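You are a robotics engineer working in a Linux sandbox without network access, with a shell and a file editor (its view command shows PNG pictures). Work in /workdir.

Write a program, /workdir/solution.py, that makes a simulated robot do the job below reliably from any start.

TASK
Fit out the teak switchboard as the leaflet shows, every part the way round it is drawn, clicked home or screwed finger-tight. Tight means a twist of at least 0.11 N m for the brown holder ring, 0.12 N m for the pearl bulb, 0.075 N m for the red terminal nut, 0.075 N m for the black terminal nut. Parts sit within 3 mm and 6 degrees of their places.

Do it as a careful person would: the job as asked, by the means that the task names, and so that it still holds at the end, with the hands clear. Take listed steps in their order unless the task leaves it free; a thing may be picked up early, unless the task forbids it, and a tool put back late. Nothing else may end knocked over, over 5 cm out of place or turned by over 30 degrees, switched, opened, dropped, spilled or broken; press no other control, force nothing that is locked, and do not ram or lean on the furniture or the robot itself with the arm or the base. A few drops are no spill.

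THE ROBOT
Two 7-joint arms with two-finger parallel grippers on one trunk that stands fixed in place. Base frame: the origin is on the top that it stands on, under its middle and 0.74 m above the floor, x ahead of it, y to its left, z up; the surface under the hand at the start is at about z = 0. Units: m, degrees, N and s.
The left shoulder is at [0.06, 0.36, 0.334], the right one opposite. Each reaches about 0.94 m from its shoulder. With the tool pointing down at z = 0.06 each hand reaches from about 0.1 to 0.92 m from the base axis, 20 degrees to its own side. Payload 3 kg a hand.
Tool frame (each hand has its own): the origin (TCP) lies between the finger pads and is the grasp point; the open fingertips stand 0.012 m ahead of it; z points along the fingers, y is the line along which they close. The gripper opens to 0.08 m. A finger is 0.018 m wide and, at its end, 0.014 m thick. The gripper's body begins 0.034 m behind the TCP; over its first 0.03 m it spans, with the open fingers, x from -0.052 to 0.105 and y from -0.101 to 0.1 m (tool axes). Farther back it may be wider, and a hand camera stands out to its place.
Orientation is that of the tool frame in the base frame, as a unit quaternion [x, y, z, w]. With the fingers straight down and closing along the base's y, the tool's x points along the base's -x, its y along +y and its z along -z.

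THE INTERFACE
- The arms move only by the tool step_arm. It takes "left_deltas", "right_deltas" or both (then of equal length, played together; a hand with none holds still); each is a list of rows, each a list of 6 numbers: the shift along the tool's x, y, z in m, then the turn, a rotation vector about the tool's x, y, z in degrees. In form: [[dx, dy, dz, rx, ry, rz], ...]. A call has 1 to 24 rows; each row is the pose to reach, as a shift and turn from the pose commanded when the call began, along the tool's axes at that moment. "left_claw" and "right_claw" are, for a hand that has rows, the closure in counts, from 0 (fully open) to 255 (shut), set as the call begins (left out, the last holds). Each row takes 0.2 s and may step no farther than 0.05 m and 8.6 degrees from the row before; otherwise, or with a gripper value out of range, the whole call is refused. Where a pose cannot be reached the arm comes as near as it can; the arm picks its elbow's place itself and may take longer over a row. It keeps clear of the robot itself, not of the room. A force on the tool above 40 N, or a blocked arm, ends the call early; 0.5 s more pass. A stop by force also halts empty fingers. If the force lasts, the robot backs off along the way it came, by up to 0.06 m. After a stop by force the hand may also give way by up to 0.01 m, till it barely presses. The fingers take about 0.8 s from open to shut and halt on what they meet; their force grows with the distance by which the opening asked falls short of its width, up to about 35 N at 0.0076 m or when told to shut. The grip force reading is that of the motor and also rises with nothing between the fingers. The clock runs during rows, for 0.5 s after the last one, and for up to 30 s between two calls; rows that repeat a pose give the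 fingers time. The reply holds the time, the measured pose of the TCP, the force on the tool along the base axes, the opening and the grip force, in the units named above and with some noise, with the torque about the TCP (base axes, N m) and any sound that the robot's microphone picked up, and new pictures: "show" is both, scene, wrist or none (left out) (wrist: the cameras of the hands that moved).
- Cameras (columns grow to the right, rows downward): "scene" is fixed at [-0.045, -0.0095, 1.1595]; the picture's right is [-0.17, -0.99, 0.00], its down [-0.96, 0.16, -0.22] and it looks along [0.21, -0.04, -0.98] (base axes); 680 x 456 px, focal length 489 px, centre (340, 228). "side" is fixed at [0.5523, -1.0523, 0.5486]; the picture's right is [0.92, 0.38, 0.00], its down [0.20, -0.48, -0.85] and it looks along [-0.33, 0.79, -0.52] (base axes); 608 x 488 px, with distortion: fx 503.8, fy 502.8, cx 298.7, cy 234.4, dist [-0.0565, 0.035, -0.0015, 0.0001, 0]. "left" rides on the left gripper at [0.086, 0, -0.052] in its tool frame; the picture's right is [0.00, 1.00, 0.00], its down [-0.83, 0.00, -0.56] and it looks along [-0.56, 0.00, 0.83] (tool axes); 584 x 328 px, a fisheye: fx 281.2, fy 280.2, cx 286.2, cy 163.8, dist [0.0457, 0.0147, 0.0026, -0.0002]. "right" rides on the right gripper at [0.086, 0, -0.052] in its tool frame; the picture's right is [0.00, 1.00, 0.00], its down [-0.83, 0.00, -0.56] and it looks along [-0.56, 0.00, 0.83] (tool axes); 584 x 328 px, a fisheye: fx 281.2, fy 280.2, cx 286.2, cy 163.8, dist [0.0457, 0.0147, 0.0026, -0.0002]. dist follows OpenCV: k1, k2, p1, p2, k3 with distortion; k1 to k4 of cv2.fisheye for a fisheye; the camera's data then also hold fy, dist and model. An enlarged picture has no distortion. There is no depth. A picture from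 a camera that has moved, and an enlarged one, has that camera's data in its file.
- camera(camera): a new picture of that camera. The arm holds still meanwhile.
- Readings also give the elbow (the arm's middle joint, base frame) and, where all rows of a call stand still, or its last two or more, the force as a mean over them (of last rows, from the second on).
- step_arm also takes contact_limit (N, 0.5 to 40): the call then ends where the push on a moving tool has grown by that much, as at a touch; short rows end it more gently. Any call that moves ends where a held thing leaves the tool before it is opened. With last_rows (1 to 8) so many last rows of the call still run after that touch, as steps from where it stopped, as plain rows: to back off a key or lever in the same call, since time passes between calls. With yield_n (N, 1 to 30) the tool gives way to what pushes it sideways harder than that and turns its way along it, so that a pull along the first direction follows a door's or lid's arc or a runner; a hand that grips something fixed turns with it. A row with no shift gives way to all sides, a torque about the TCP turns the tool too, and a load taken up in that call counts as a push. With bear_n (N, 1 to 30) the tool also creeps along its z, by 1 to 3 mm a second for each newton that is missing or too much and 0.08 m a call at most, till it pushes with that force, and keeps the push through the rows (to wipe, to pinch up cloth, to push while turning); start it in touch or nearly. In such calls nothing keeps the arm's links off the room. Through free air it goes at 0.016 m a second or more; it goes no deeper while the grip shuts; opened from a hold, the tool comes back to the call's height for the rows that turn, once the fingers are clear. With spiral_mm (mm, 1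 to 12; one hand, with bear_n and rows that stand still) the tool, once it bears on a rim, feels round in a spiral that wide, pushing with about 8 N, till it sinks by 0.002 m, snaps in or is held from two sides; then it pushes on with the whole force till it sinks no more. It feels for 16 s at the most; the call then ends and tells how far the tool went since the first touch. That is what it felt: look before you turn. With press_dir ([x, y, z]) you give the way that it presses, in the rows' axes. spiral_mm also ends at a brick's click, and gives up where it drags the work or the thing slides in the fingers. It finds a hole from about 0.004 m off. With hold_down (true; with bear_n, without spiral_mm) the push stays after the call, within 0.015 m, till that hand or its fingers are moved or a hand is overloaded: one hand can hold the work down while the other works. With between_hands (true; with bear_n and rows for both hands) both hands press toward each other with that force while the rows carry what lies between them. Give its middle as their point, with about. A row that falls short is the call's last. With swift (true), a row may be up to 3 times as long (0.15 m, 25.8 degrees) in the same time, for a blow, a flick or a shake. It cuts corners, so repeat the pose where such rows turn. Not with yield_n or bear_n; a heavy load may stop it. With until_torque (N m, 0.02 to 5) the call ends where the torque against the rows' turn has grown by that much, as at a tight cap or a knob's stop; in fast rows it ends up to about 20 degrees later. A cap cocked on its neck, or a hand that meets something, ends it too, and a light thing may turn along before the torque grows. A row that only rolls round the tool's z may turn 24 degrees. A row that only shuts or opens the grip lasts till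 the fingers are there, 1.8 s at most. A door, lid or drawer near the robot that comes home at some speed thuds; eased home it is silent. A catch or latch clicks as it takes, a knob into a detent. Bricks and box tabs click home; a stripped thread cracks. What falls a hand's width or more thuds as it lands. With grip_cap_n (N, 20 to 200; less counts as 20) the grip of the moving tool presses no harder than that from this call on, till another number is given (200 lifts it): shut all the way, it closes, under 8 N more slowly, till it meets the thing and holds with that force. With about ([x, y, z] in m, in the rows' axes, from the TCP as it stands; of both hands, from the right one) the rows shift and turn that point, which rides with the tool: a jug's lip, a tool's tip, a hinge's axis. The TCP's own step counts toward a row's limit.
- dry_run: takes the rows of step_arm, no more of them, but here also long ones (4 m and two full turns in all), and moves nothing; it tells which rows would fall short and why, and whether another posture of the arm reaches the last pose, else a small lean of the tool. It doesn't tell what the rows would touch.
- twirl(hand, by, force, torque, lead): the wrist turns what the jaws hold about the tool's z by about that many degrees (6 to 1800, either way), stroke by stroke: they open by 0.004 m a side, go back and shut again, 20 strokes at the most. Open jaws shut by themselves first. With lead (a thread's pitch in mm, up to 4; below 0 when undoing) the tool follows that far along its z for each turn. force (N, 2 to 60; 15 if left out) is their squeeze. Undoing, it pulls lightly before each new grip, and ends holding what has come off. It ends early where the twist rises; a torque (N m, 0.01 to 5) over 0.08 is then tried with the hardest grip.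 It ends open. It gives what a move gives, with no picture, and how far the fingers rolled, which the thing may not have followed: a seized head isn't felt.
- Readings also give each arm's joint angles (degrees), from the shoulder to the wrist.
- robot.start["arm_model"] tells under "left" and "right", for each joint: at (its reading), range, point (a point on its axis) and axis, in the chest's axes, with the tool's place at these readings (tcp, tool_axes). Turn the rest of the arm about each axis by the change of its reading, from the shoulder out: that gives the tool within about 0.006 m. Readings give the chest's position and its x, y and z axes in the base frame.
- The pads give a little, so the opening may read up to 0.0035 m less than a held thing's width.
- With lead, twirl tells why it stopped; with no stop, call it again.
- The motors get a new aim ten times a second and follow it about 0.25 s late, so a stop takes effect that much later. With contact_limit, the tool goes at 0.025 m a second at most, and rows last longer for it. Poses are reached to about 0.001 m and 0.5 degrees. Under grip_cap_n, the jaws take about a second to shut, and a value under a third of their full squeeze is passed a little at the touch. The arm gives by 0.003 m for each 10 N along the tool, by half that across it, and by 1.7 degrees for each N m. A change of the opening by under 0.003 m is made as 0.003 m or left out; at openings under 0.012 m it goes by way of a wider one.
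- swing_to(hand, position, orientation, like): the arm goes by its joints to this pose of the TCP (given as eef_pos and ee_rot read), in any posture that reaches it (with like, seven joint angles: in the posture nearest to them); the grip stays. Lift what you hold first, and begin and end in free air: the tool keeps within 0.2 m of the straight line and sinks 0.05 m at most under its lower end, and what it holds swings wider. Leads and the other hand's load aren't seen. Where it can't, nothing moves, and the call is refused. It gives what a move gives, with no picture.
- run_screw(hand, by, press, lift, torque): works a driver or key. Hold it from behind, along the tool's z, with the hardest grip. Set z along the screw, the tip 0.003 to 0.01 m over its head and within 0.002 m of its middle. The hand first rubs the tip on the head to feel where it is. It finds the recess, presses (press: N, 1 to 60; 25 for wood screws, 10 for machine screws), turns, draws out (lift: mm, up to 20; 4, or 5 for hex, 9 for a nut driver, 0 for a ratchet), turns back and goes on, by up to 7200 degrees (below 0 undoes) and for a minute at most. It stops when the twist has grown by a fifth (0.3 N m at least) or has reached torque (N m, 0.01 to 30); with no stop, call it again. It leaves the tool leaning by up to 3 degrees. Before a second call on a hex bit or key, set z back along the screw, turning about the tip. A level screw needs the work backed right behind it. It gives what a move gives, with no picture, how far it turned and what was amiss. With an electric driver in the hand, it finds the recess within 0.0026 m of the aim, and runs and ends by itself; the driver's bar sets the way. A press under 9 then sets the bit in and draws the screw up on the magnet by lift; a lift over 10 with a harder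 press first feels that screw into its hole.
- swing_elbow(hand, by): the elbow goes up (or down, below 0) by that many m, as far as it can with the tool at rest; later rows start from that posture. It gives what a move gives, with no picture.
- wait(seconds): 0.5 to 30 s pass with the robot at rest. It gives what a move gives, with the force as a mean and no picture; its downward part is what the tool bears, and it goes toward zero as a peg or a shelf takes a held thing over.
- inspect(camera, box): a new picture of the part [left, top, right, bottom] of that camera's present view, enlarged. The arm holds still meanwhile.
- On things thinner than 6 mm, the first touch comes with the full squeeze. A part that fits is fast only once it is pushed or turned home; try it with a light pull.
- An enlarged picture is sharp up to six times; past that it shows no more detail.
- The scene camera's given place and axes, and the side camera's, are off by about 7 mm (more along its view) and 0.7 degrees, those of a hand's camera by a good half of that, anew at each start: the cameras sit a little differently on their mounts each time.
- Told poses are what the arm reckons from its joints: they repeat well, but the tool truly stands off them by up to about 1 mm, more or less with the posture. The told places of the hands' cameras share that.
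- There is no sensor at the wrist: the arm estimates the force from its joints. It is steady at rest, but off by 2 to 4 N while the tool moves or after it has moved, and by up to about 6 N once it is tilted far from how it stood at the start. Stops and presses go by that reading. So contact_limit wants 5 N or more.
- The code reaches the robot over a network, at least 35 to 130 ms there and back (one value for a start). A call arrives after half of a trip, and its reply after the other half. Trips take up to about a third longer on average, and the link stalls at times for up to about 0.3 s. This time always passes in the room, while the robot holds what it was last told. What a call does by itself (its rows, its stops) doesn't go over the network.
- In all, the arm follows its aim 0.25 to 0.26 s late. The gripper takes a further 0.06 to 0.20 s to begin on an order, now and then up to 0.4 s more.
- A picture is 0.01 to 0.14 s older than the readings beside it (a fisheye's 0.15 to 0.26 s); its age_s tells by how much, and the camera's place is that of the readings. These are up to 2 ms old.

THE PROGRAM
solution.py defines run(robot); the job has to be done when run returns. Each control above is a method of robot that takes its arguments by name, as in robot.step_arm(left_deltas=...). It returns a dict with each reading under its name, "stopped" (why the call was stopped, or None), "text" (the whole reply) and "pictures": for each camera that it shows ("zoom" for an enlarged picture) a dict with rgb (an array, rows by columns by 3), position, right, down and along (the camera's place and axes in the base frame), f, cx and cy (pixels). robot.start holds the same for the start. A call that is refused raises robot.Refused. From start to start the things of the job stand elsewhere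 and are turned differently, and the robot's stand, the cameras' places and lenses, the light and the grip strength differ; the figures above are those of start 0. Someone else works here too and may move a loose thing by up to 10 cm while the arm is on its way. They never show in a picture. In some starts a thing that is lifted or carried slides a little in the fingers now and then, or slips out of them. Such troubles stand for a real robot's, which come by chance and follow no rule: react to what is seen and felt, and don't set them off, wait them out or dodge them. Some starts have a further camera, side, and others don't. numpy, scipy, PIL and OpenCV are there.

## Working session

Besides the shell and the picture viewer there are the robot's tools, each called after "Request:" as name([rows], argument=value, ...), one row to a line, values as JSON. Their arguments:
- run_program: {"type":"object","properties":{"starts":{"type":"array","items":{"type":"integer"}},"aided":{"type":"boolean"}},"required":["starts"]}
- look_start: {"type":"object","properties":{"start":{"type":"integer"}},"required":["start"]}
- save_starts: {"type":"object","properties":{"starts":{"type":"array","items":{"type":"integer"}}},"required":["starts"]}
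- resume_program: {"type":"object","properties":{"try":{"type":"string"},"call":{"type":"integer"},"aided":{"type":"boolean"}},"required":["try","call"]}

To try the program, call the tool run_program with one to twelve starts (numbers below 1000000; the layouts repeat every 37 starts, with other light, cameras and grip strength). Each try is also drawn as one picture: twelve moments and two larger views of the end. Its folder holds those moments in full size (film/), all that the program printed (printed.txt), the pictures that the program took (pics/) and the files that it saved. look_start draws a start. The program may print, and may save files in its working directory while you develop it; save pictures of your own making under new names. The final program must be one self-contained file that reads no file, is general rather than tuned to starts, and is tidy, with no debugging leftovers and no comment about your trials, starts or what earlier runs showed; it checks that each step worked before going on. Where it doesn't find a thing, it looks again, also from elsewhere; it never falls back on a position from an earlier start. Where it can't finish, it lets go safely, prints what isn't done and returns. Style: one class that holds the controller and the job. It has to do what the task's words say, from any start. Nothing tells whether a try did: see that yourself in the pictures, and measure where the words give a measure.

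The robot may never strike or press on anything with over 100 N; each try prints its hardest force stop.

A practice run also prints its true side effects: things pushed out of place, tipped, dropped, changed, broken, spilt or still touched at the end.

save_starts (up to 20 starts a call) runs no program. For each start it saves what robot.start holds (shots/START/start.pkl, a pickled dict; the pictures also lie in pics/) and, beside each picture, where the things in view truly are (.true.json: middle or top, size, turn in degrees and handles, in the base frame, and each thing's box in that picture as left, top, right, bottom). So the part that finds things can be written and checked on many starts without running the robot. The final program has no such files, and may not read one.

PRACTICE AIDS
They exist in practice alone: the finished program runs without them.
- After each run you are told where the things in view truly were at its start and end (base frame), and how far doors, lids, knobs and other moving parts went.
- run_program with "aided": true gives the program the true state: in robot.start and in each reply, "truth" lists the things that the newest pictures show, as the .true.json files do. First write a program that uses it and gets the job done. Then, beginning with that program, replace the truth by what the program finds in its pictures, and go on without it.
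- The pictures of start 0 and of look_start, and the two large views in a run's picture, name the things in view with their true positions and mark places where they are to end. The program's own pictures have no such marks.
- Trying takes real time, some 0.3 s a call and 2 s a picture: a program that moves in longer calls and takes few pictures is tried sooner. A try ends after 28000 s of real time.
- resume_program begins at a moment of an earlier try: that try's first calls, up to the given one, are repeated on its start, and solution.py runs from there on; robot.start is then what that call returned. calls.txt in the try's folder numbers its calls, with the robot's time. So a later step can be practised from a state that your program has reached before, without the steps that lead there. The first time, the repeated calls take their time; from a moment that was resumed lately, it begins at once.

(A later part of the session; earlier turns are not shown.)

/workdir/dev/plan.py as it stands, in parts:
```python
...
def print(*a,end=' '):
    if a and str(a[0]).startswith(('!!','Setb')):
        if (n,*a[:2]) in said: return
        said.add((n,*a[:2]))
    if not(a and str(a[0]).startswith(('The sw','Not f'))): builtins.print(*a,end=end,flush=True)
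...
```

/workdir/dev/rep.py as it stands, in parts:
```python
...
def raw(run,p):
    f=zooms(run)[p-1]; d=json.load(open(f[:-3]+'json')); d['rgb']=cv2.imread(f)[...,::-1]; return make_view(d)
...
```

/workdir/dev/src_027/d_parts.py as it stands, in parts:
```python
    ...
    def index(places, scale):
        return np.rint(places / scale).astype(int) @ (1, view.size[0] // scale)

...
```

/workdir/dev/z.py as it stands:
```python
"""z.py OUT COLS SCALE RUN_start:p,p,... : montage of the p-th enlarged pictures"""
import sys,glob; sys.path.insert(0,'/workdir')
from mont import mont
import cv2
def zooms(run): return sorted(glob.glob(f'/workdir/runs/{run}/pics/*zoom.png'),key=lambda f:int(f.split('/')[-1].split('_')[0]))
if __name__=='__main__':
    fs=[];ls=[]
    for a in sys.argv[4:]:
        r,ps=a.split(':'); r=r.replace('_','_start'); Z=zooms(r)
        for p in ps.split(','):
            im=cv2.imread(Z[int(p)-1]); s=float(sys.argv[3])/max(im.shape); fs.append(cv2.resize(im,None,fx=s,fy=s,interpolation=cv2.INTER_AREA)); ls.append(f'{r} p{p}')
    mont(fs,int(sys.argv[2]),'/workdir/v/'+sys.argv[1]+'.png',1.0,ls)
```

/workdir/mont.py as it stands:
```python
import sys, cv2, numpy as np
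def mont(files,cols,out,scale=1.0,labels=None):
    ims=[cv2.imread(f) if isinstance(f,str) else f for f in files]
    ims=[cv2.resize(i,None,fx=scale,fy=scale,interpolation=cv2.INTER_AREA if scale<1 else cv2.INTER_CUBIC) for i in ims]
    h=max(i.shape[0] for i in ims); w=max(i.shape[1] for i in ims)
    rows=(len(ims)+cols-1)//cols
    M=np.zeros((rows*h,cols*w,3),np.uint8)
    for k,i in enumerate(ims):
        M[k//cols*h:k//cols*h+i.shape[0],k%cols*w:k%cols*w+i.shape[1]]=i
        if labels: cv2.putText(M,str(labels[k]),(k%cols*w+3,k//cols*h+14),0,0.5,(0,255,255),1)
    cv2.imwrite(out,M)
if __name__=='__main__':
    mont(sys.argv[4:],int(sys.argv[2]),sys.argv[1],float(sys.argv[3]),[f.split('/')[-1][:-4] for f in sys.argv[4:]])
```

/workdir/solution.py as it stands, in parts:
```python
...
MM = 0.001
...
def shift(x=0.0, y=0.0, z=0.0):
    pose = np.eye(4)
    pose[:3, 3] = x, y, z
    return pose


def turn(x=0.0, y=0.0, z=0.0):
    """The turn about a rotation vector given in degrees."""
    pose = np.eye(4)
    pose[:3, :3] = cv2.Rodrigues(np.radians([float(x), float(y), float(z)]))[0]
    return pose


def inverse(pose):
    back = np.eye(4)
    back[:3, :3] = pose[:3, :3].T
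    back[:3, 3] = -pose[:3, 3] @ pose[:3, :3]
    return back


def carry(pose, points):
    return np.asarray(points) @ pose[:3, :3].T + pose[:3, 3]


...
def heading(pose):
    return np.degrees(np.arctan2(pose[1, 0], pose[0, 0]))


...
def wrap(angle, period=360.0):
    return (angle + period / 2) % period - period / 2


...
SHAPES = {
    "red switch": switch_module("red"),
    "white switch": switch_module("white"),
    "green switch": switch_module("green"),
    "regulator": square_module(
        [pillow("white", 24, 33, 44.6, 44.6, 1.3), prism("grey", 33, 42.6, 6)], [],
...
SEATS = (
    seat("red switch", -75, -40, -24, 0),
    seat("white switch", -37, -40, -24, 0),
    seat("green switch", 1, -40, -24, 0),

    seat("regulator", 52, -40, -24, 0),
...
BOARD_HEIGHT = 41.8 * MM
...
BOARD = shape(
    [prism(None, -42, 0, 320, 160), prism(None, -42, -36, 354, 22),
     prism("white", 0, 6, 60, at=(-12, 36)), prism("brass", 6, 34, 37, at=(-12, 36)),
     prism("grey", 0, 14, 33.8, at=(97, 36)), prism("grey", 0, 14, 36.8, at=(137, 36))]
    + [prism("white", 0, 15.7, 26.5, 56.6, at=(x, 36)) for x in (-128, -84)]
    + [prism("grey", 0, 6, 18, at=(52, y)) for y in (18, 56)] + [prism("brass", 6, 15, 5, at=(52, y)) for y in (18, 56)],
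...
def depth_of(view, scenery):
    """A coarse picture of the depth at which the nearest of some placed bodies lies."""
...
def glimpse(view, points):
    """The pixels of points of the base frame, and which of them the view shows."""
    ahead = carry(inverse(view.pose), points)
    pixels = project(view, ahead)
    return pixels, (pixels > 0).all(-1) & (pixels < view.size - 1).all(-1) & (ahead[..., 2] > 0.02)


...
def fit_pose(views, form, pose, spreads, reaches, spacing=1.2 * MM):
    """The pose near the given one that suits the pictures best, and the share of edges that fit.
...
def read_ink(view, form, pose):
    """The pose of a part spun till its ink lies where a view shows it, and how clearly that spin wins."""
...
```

```bash
cd /workdir; cat > dev/caps2.py <<'E'
exec(open('/workdir/dev/rep.py').read())
RED={406:(.34,.145),407:(.34,-.055),410:(.34,.245),413:(.34,.145),415:(.34,.045),417:(.29,-.055),420:(.29,-.105),423:(.34,.145),426:(.34,.145),428:(.34,.145),431:(.29,-.005),433:(.34,-.055)}
ims=[];ls=[];whole=[]
for n,(x,y) in RED.items():
    run=f'027_start{n}'; B=shift(x+.04,y-.075,BOARD_HEIGHT)@turn(z=-90); N=len(zooms(run)); f=SHAPES['blue capacitor']; home=B@SEATS[12].pose
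    V=[]
    for p in range(N-3,N+1):
        v=raw(run,p)
        if not glimpse(v,carry(home,f.corners))[1].all(): continue
        v.depth=depth_of(v,[(SHAPES[s.kind].solids,B@s.pose) for s in SEATS])
        seen,s=fit_pose([v],BOARD,B,(5,5,5,.5,.5,.5),(9,8,6,4,3,2,1.2,1),3*MM)
        if s<0.5: continue
        v.pose=B@inverse(seen)@v.told; v.depth=depth_of(v,[(BOARD.solids,B)]+[(SHAPES[s.kind].solids,B@s.pose) for s in SEATS if s.kind!='blue capacitor']); V.append(v)
    pose,s=fit_pose(V,f,home,(3,3,3,0,0,0),(4,3,2,1))
    v=max(V,key=lambda v:read_ink(v,f,pose)[1]); ink,c=read_ink(v,f,pose)
    print(n,len(V),'views; off mm',((pose-home)[:3,3]*1e3).round(1),'support',round(s,2),'yaw',round(wrap(heading(inverse(home)@ink),180),1),round(c,2))
    g=np.mgrid[25:-25:-.25,-25:25:.25]*MM; P=carry(home,np.dstack([g[1],g[0],0*g[0]+f.ink[0,2]]))
    im=cv2.remap(np.ascontiguousarray(v.rgb[...,::-1]),np.float32(glimpse(v,P)[0]),None,cv2.INTER_CUBIC); im=np.uint8(np.clip(im*1.3,0,255))
    cv2.circle(im,(100,100),56,(0,255,0)); cv2.line(im,(100,0),(100,40),(0,255,0)); cv2.line(im,(100,160),(100,200),(0,255,0)); ims.append(im); ls.append(str(n))
    w=np.ascontiguousarray(V[min(1,len(V)-1)].rgb[...,::-1]); whole.append(cv2.resize(w,None,fx=420/max(w.shape),fy=420/max(w.shape),interpolation=cv2.INTER_AREA))
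mont(ims,6,'/workdir/v/caps.png',1.0,ls); mont(whole,4,'/workdir/v/ends.png',1.0,ls)
E
OMP_NUM_THREADS=1 python dev/caps2.py; for d in runs/027_*; do echo $d twirls $(grep -c twirl $d/calls.txt); done; grep -n twirl runs/027_start426/calls.txt; cmp solution.py runs/027_start426/solution.py && echo same
```

```text
406 1 views; off mm [ 0.4 -0.2 -0.4] support 0.92 yaw -0.7 0.11
407 2 views; off mm [ 0.1 -0.8  0.2] support 0.85 yaw -0.4 0.16
runs/027_start406 twirls 9
runs/027_start407 twirls 9
runs/027_start410 twirls 7
runs/027_start413 twirls 7
runs/027_start415 twirls 6
runs/027_start417 twirls 7
runs/027_start420 twirls 8
runs/027_start423 twirls 7
runs/027_start426 twirls 9
runs/027_start428 twirls 7
runs/027_start431 twirls 8
runs/027_start433 twirls 8
528:528 858.7 s twirl
529:529 873.9 s twirl
584:584 1023.3 s twirl
585:585 1101.1 s twirl
614:614 1216.8 s twirl
615:615 1276.3 s twirl
616:616 1298.2 s twirl
898:898 1828.2 s twirl
926:926 1946.9 s twirl
sameTraceback (most recent call last):
  File "/workdir/dev/caps2.py", line 15, in <module>
    v=max(V,key=lambda v:read_ink(v,f,pose)[1]); ink,c=read_ink(v,f,pose)
ValueError: max() iterable argument is empty
```

View /workdir/v/caps.png

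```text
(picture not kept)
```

View /workdir/v/ends.png

```text
The path /workdir/v/ends.png does not exist. Please provide a valid path.
```

```bash
cd /workdir; python - <<'E'
s=open('dev/caps2.py').read()
s=s.replace("range(N-3,N+1)","range(N-18,N+1)").replace("carry(home,f.corners))[1].all()","carry(home,f.ink))[1].all()")
s=s.replace("    pose,s=fit_pose(V,f","    w=raw(run,N-2).rgb[...,::-1].copy(); whole.append(cv2.resize(w,None,fx=420/max(w.shape),fy=420/max(w.shape),interpolation=cv2.INTER_AREA))\n    if not V: print(n,'no view'); continue\n    pose,s=fit_pose(V,f")
i=s.index("    w=np.ascontiguousarray(V[min"); j=s.index("mont(ims"); s=s[:i]+s[j:]
s=s.replace("ends.png',1.0,ls)","ends.png',1.0,[str(n) for n in RED])")
open('dev/caps2.py','w').write(s)
E
rm v/caps.png; OMP_NUM_THREADS=1 python dev/caps2.py
```

```text
406 1 views; off mm [ 0.4 -0.2 -0.4] support 0.92 yaw -0.7 0.11
407 2 views; off mm [ 0.1 -0.8  0.2] support 0.85 yaw -0.4 0.16
410 no view
413 3 views; off mm [ 1.4 -0.8 -0.1] support 0.67 yaw -0.8 0.26
415 5 views; off mm [-0.2 -0.5  0.9] support 0.63 yaw -2.0 0.23
417 2 views; off mm [-0.2 -0.6 -0.1] support 0.82 yaw 1.0 0.16
420 3 views; off mm [ 0.2 -0.7  0. ] support 0.83 yaw -0.7 0.15
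423 1 views; off mm [ 0.5  0.8 -0.1] support 0.96 yaw -1.6 0.12
426 3 views; off mm [-0.1  0.6  0.4] support 0.71 yaw 0.2 0.16
428 2 views; off mm [0.2 0.3 0.1] support 0.85 yaw -0.5 0.11
431 3 views; off mm [-0.1  0.5  0.2] support 0.83 yaw 0.2 0.16
433 3 views; off mm [ 0.1 -0.3  0.4] support 0.78 yaw 0.6 0.12
```

View /workdir/v/caps.png

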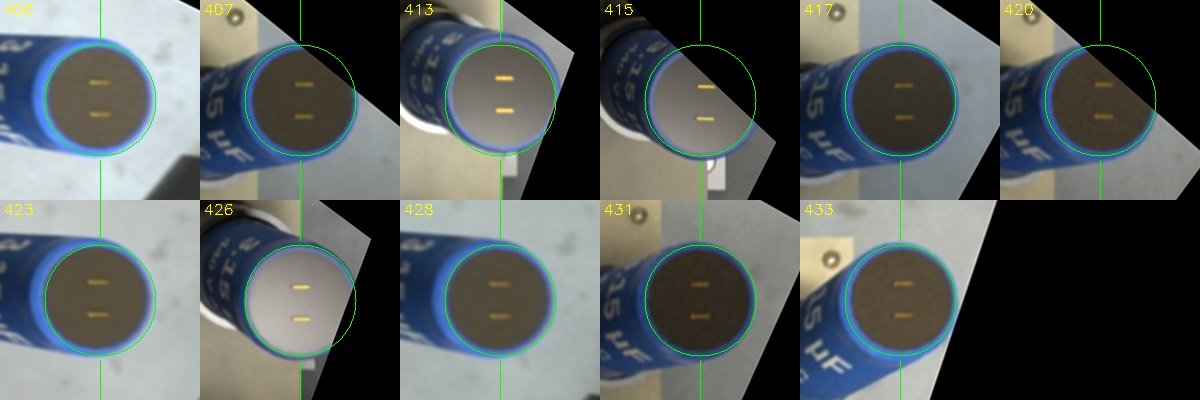

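View /workdir/v/ends.png

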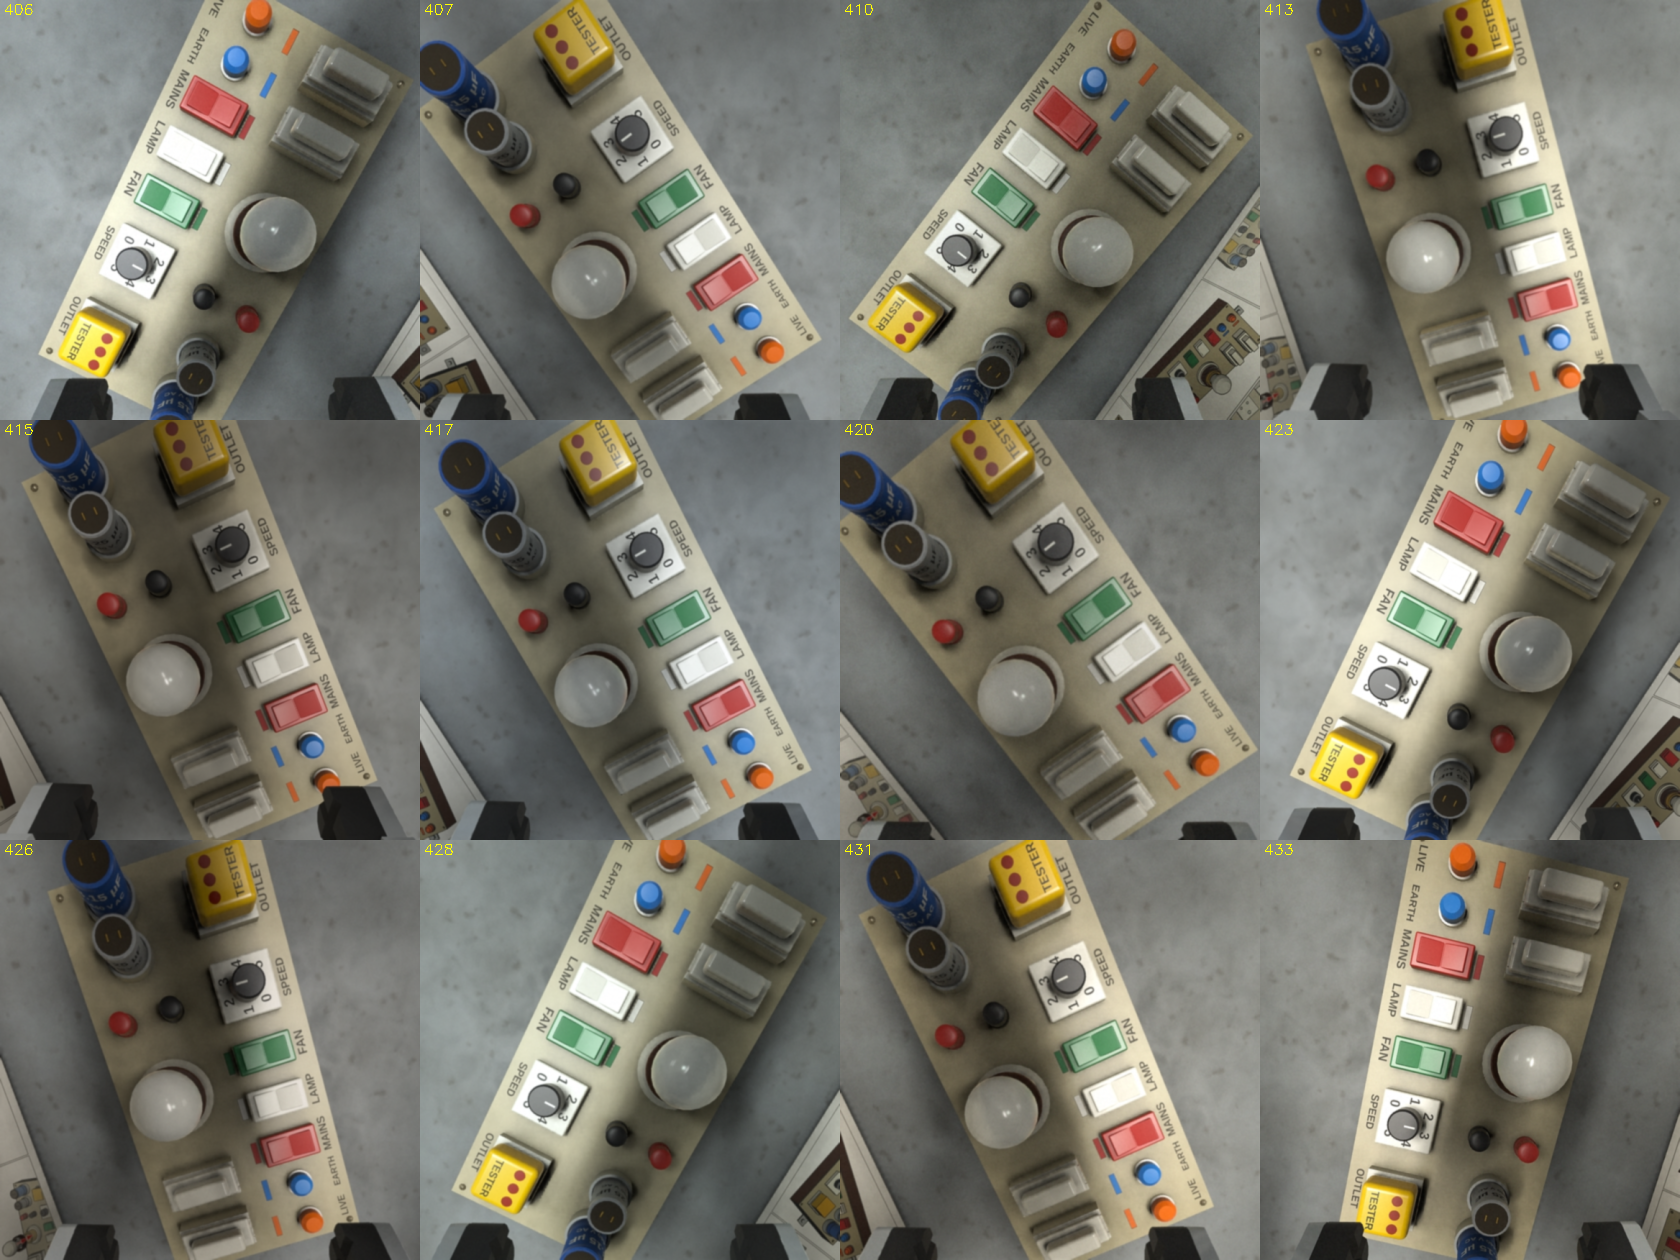

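```bash
cd /workdir; cat > /tmp/t5.py <<'E'
exec(open('/workdir/dev/rep.py').read())
run='027_start410'; B=shift(.38,.17,BOARD_HEIGHT)@turn(z=-90); N=len(zooms(run)); f=SHAPES['blue capacitor']; home=B@SEATS[12].pose
ims=[];ls=[]
for p in range(N-34,N+1):
    v=raw(run,p); px,ok=glimpse(v,carry(home,f.corners))
    if ok.mean()>0.45:
        w=cv2.imread(zooms(run)[p-1]); ims.append(cv2.resize(w,None,fx=480/max(w.shape),fy=480/max(w.shape),interpolation=cv2.INTER_AREA)); ls.append(f'{p}/{N}')
print(ls); mont(ims[-12:],4,'/workdir/v/c410.png',1.0,ls[-12:])
E
python /tmp/t5.py
```

```text
['93/127', '94/127', '97/127', '102/127', '124/127', '125/127', '126/127']
```

View /workdir/v/c410.png

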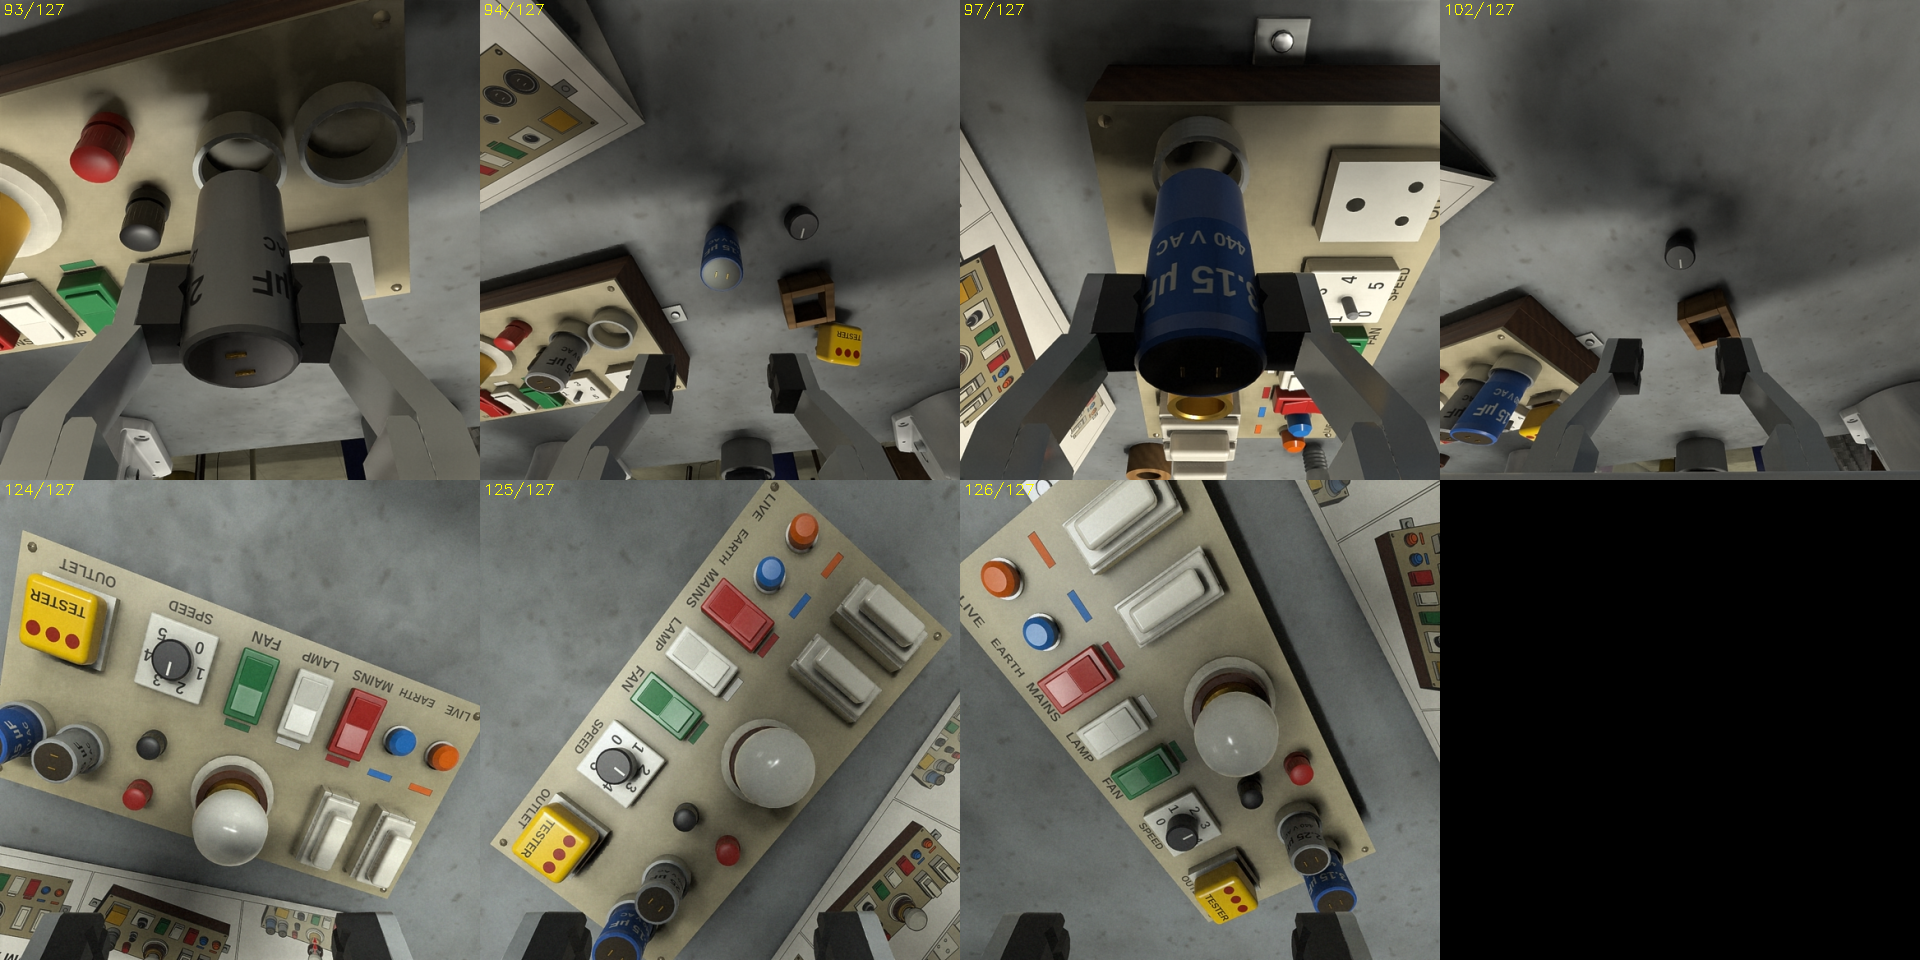

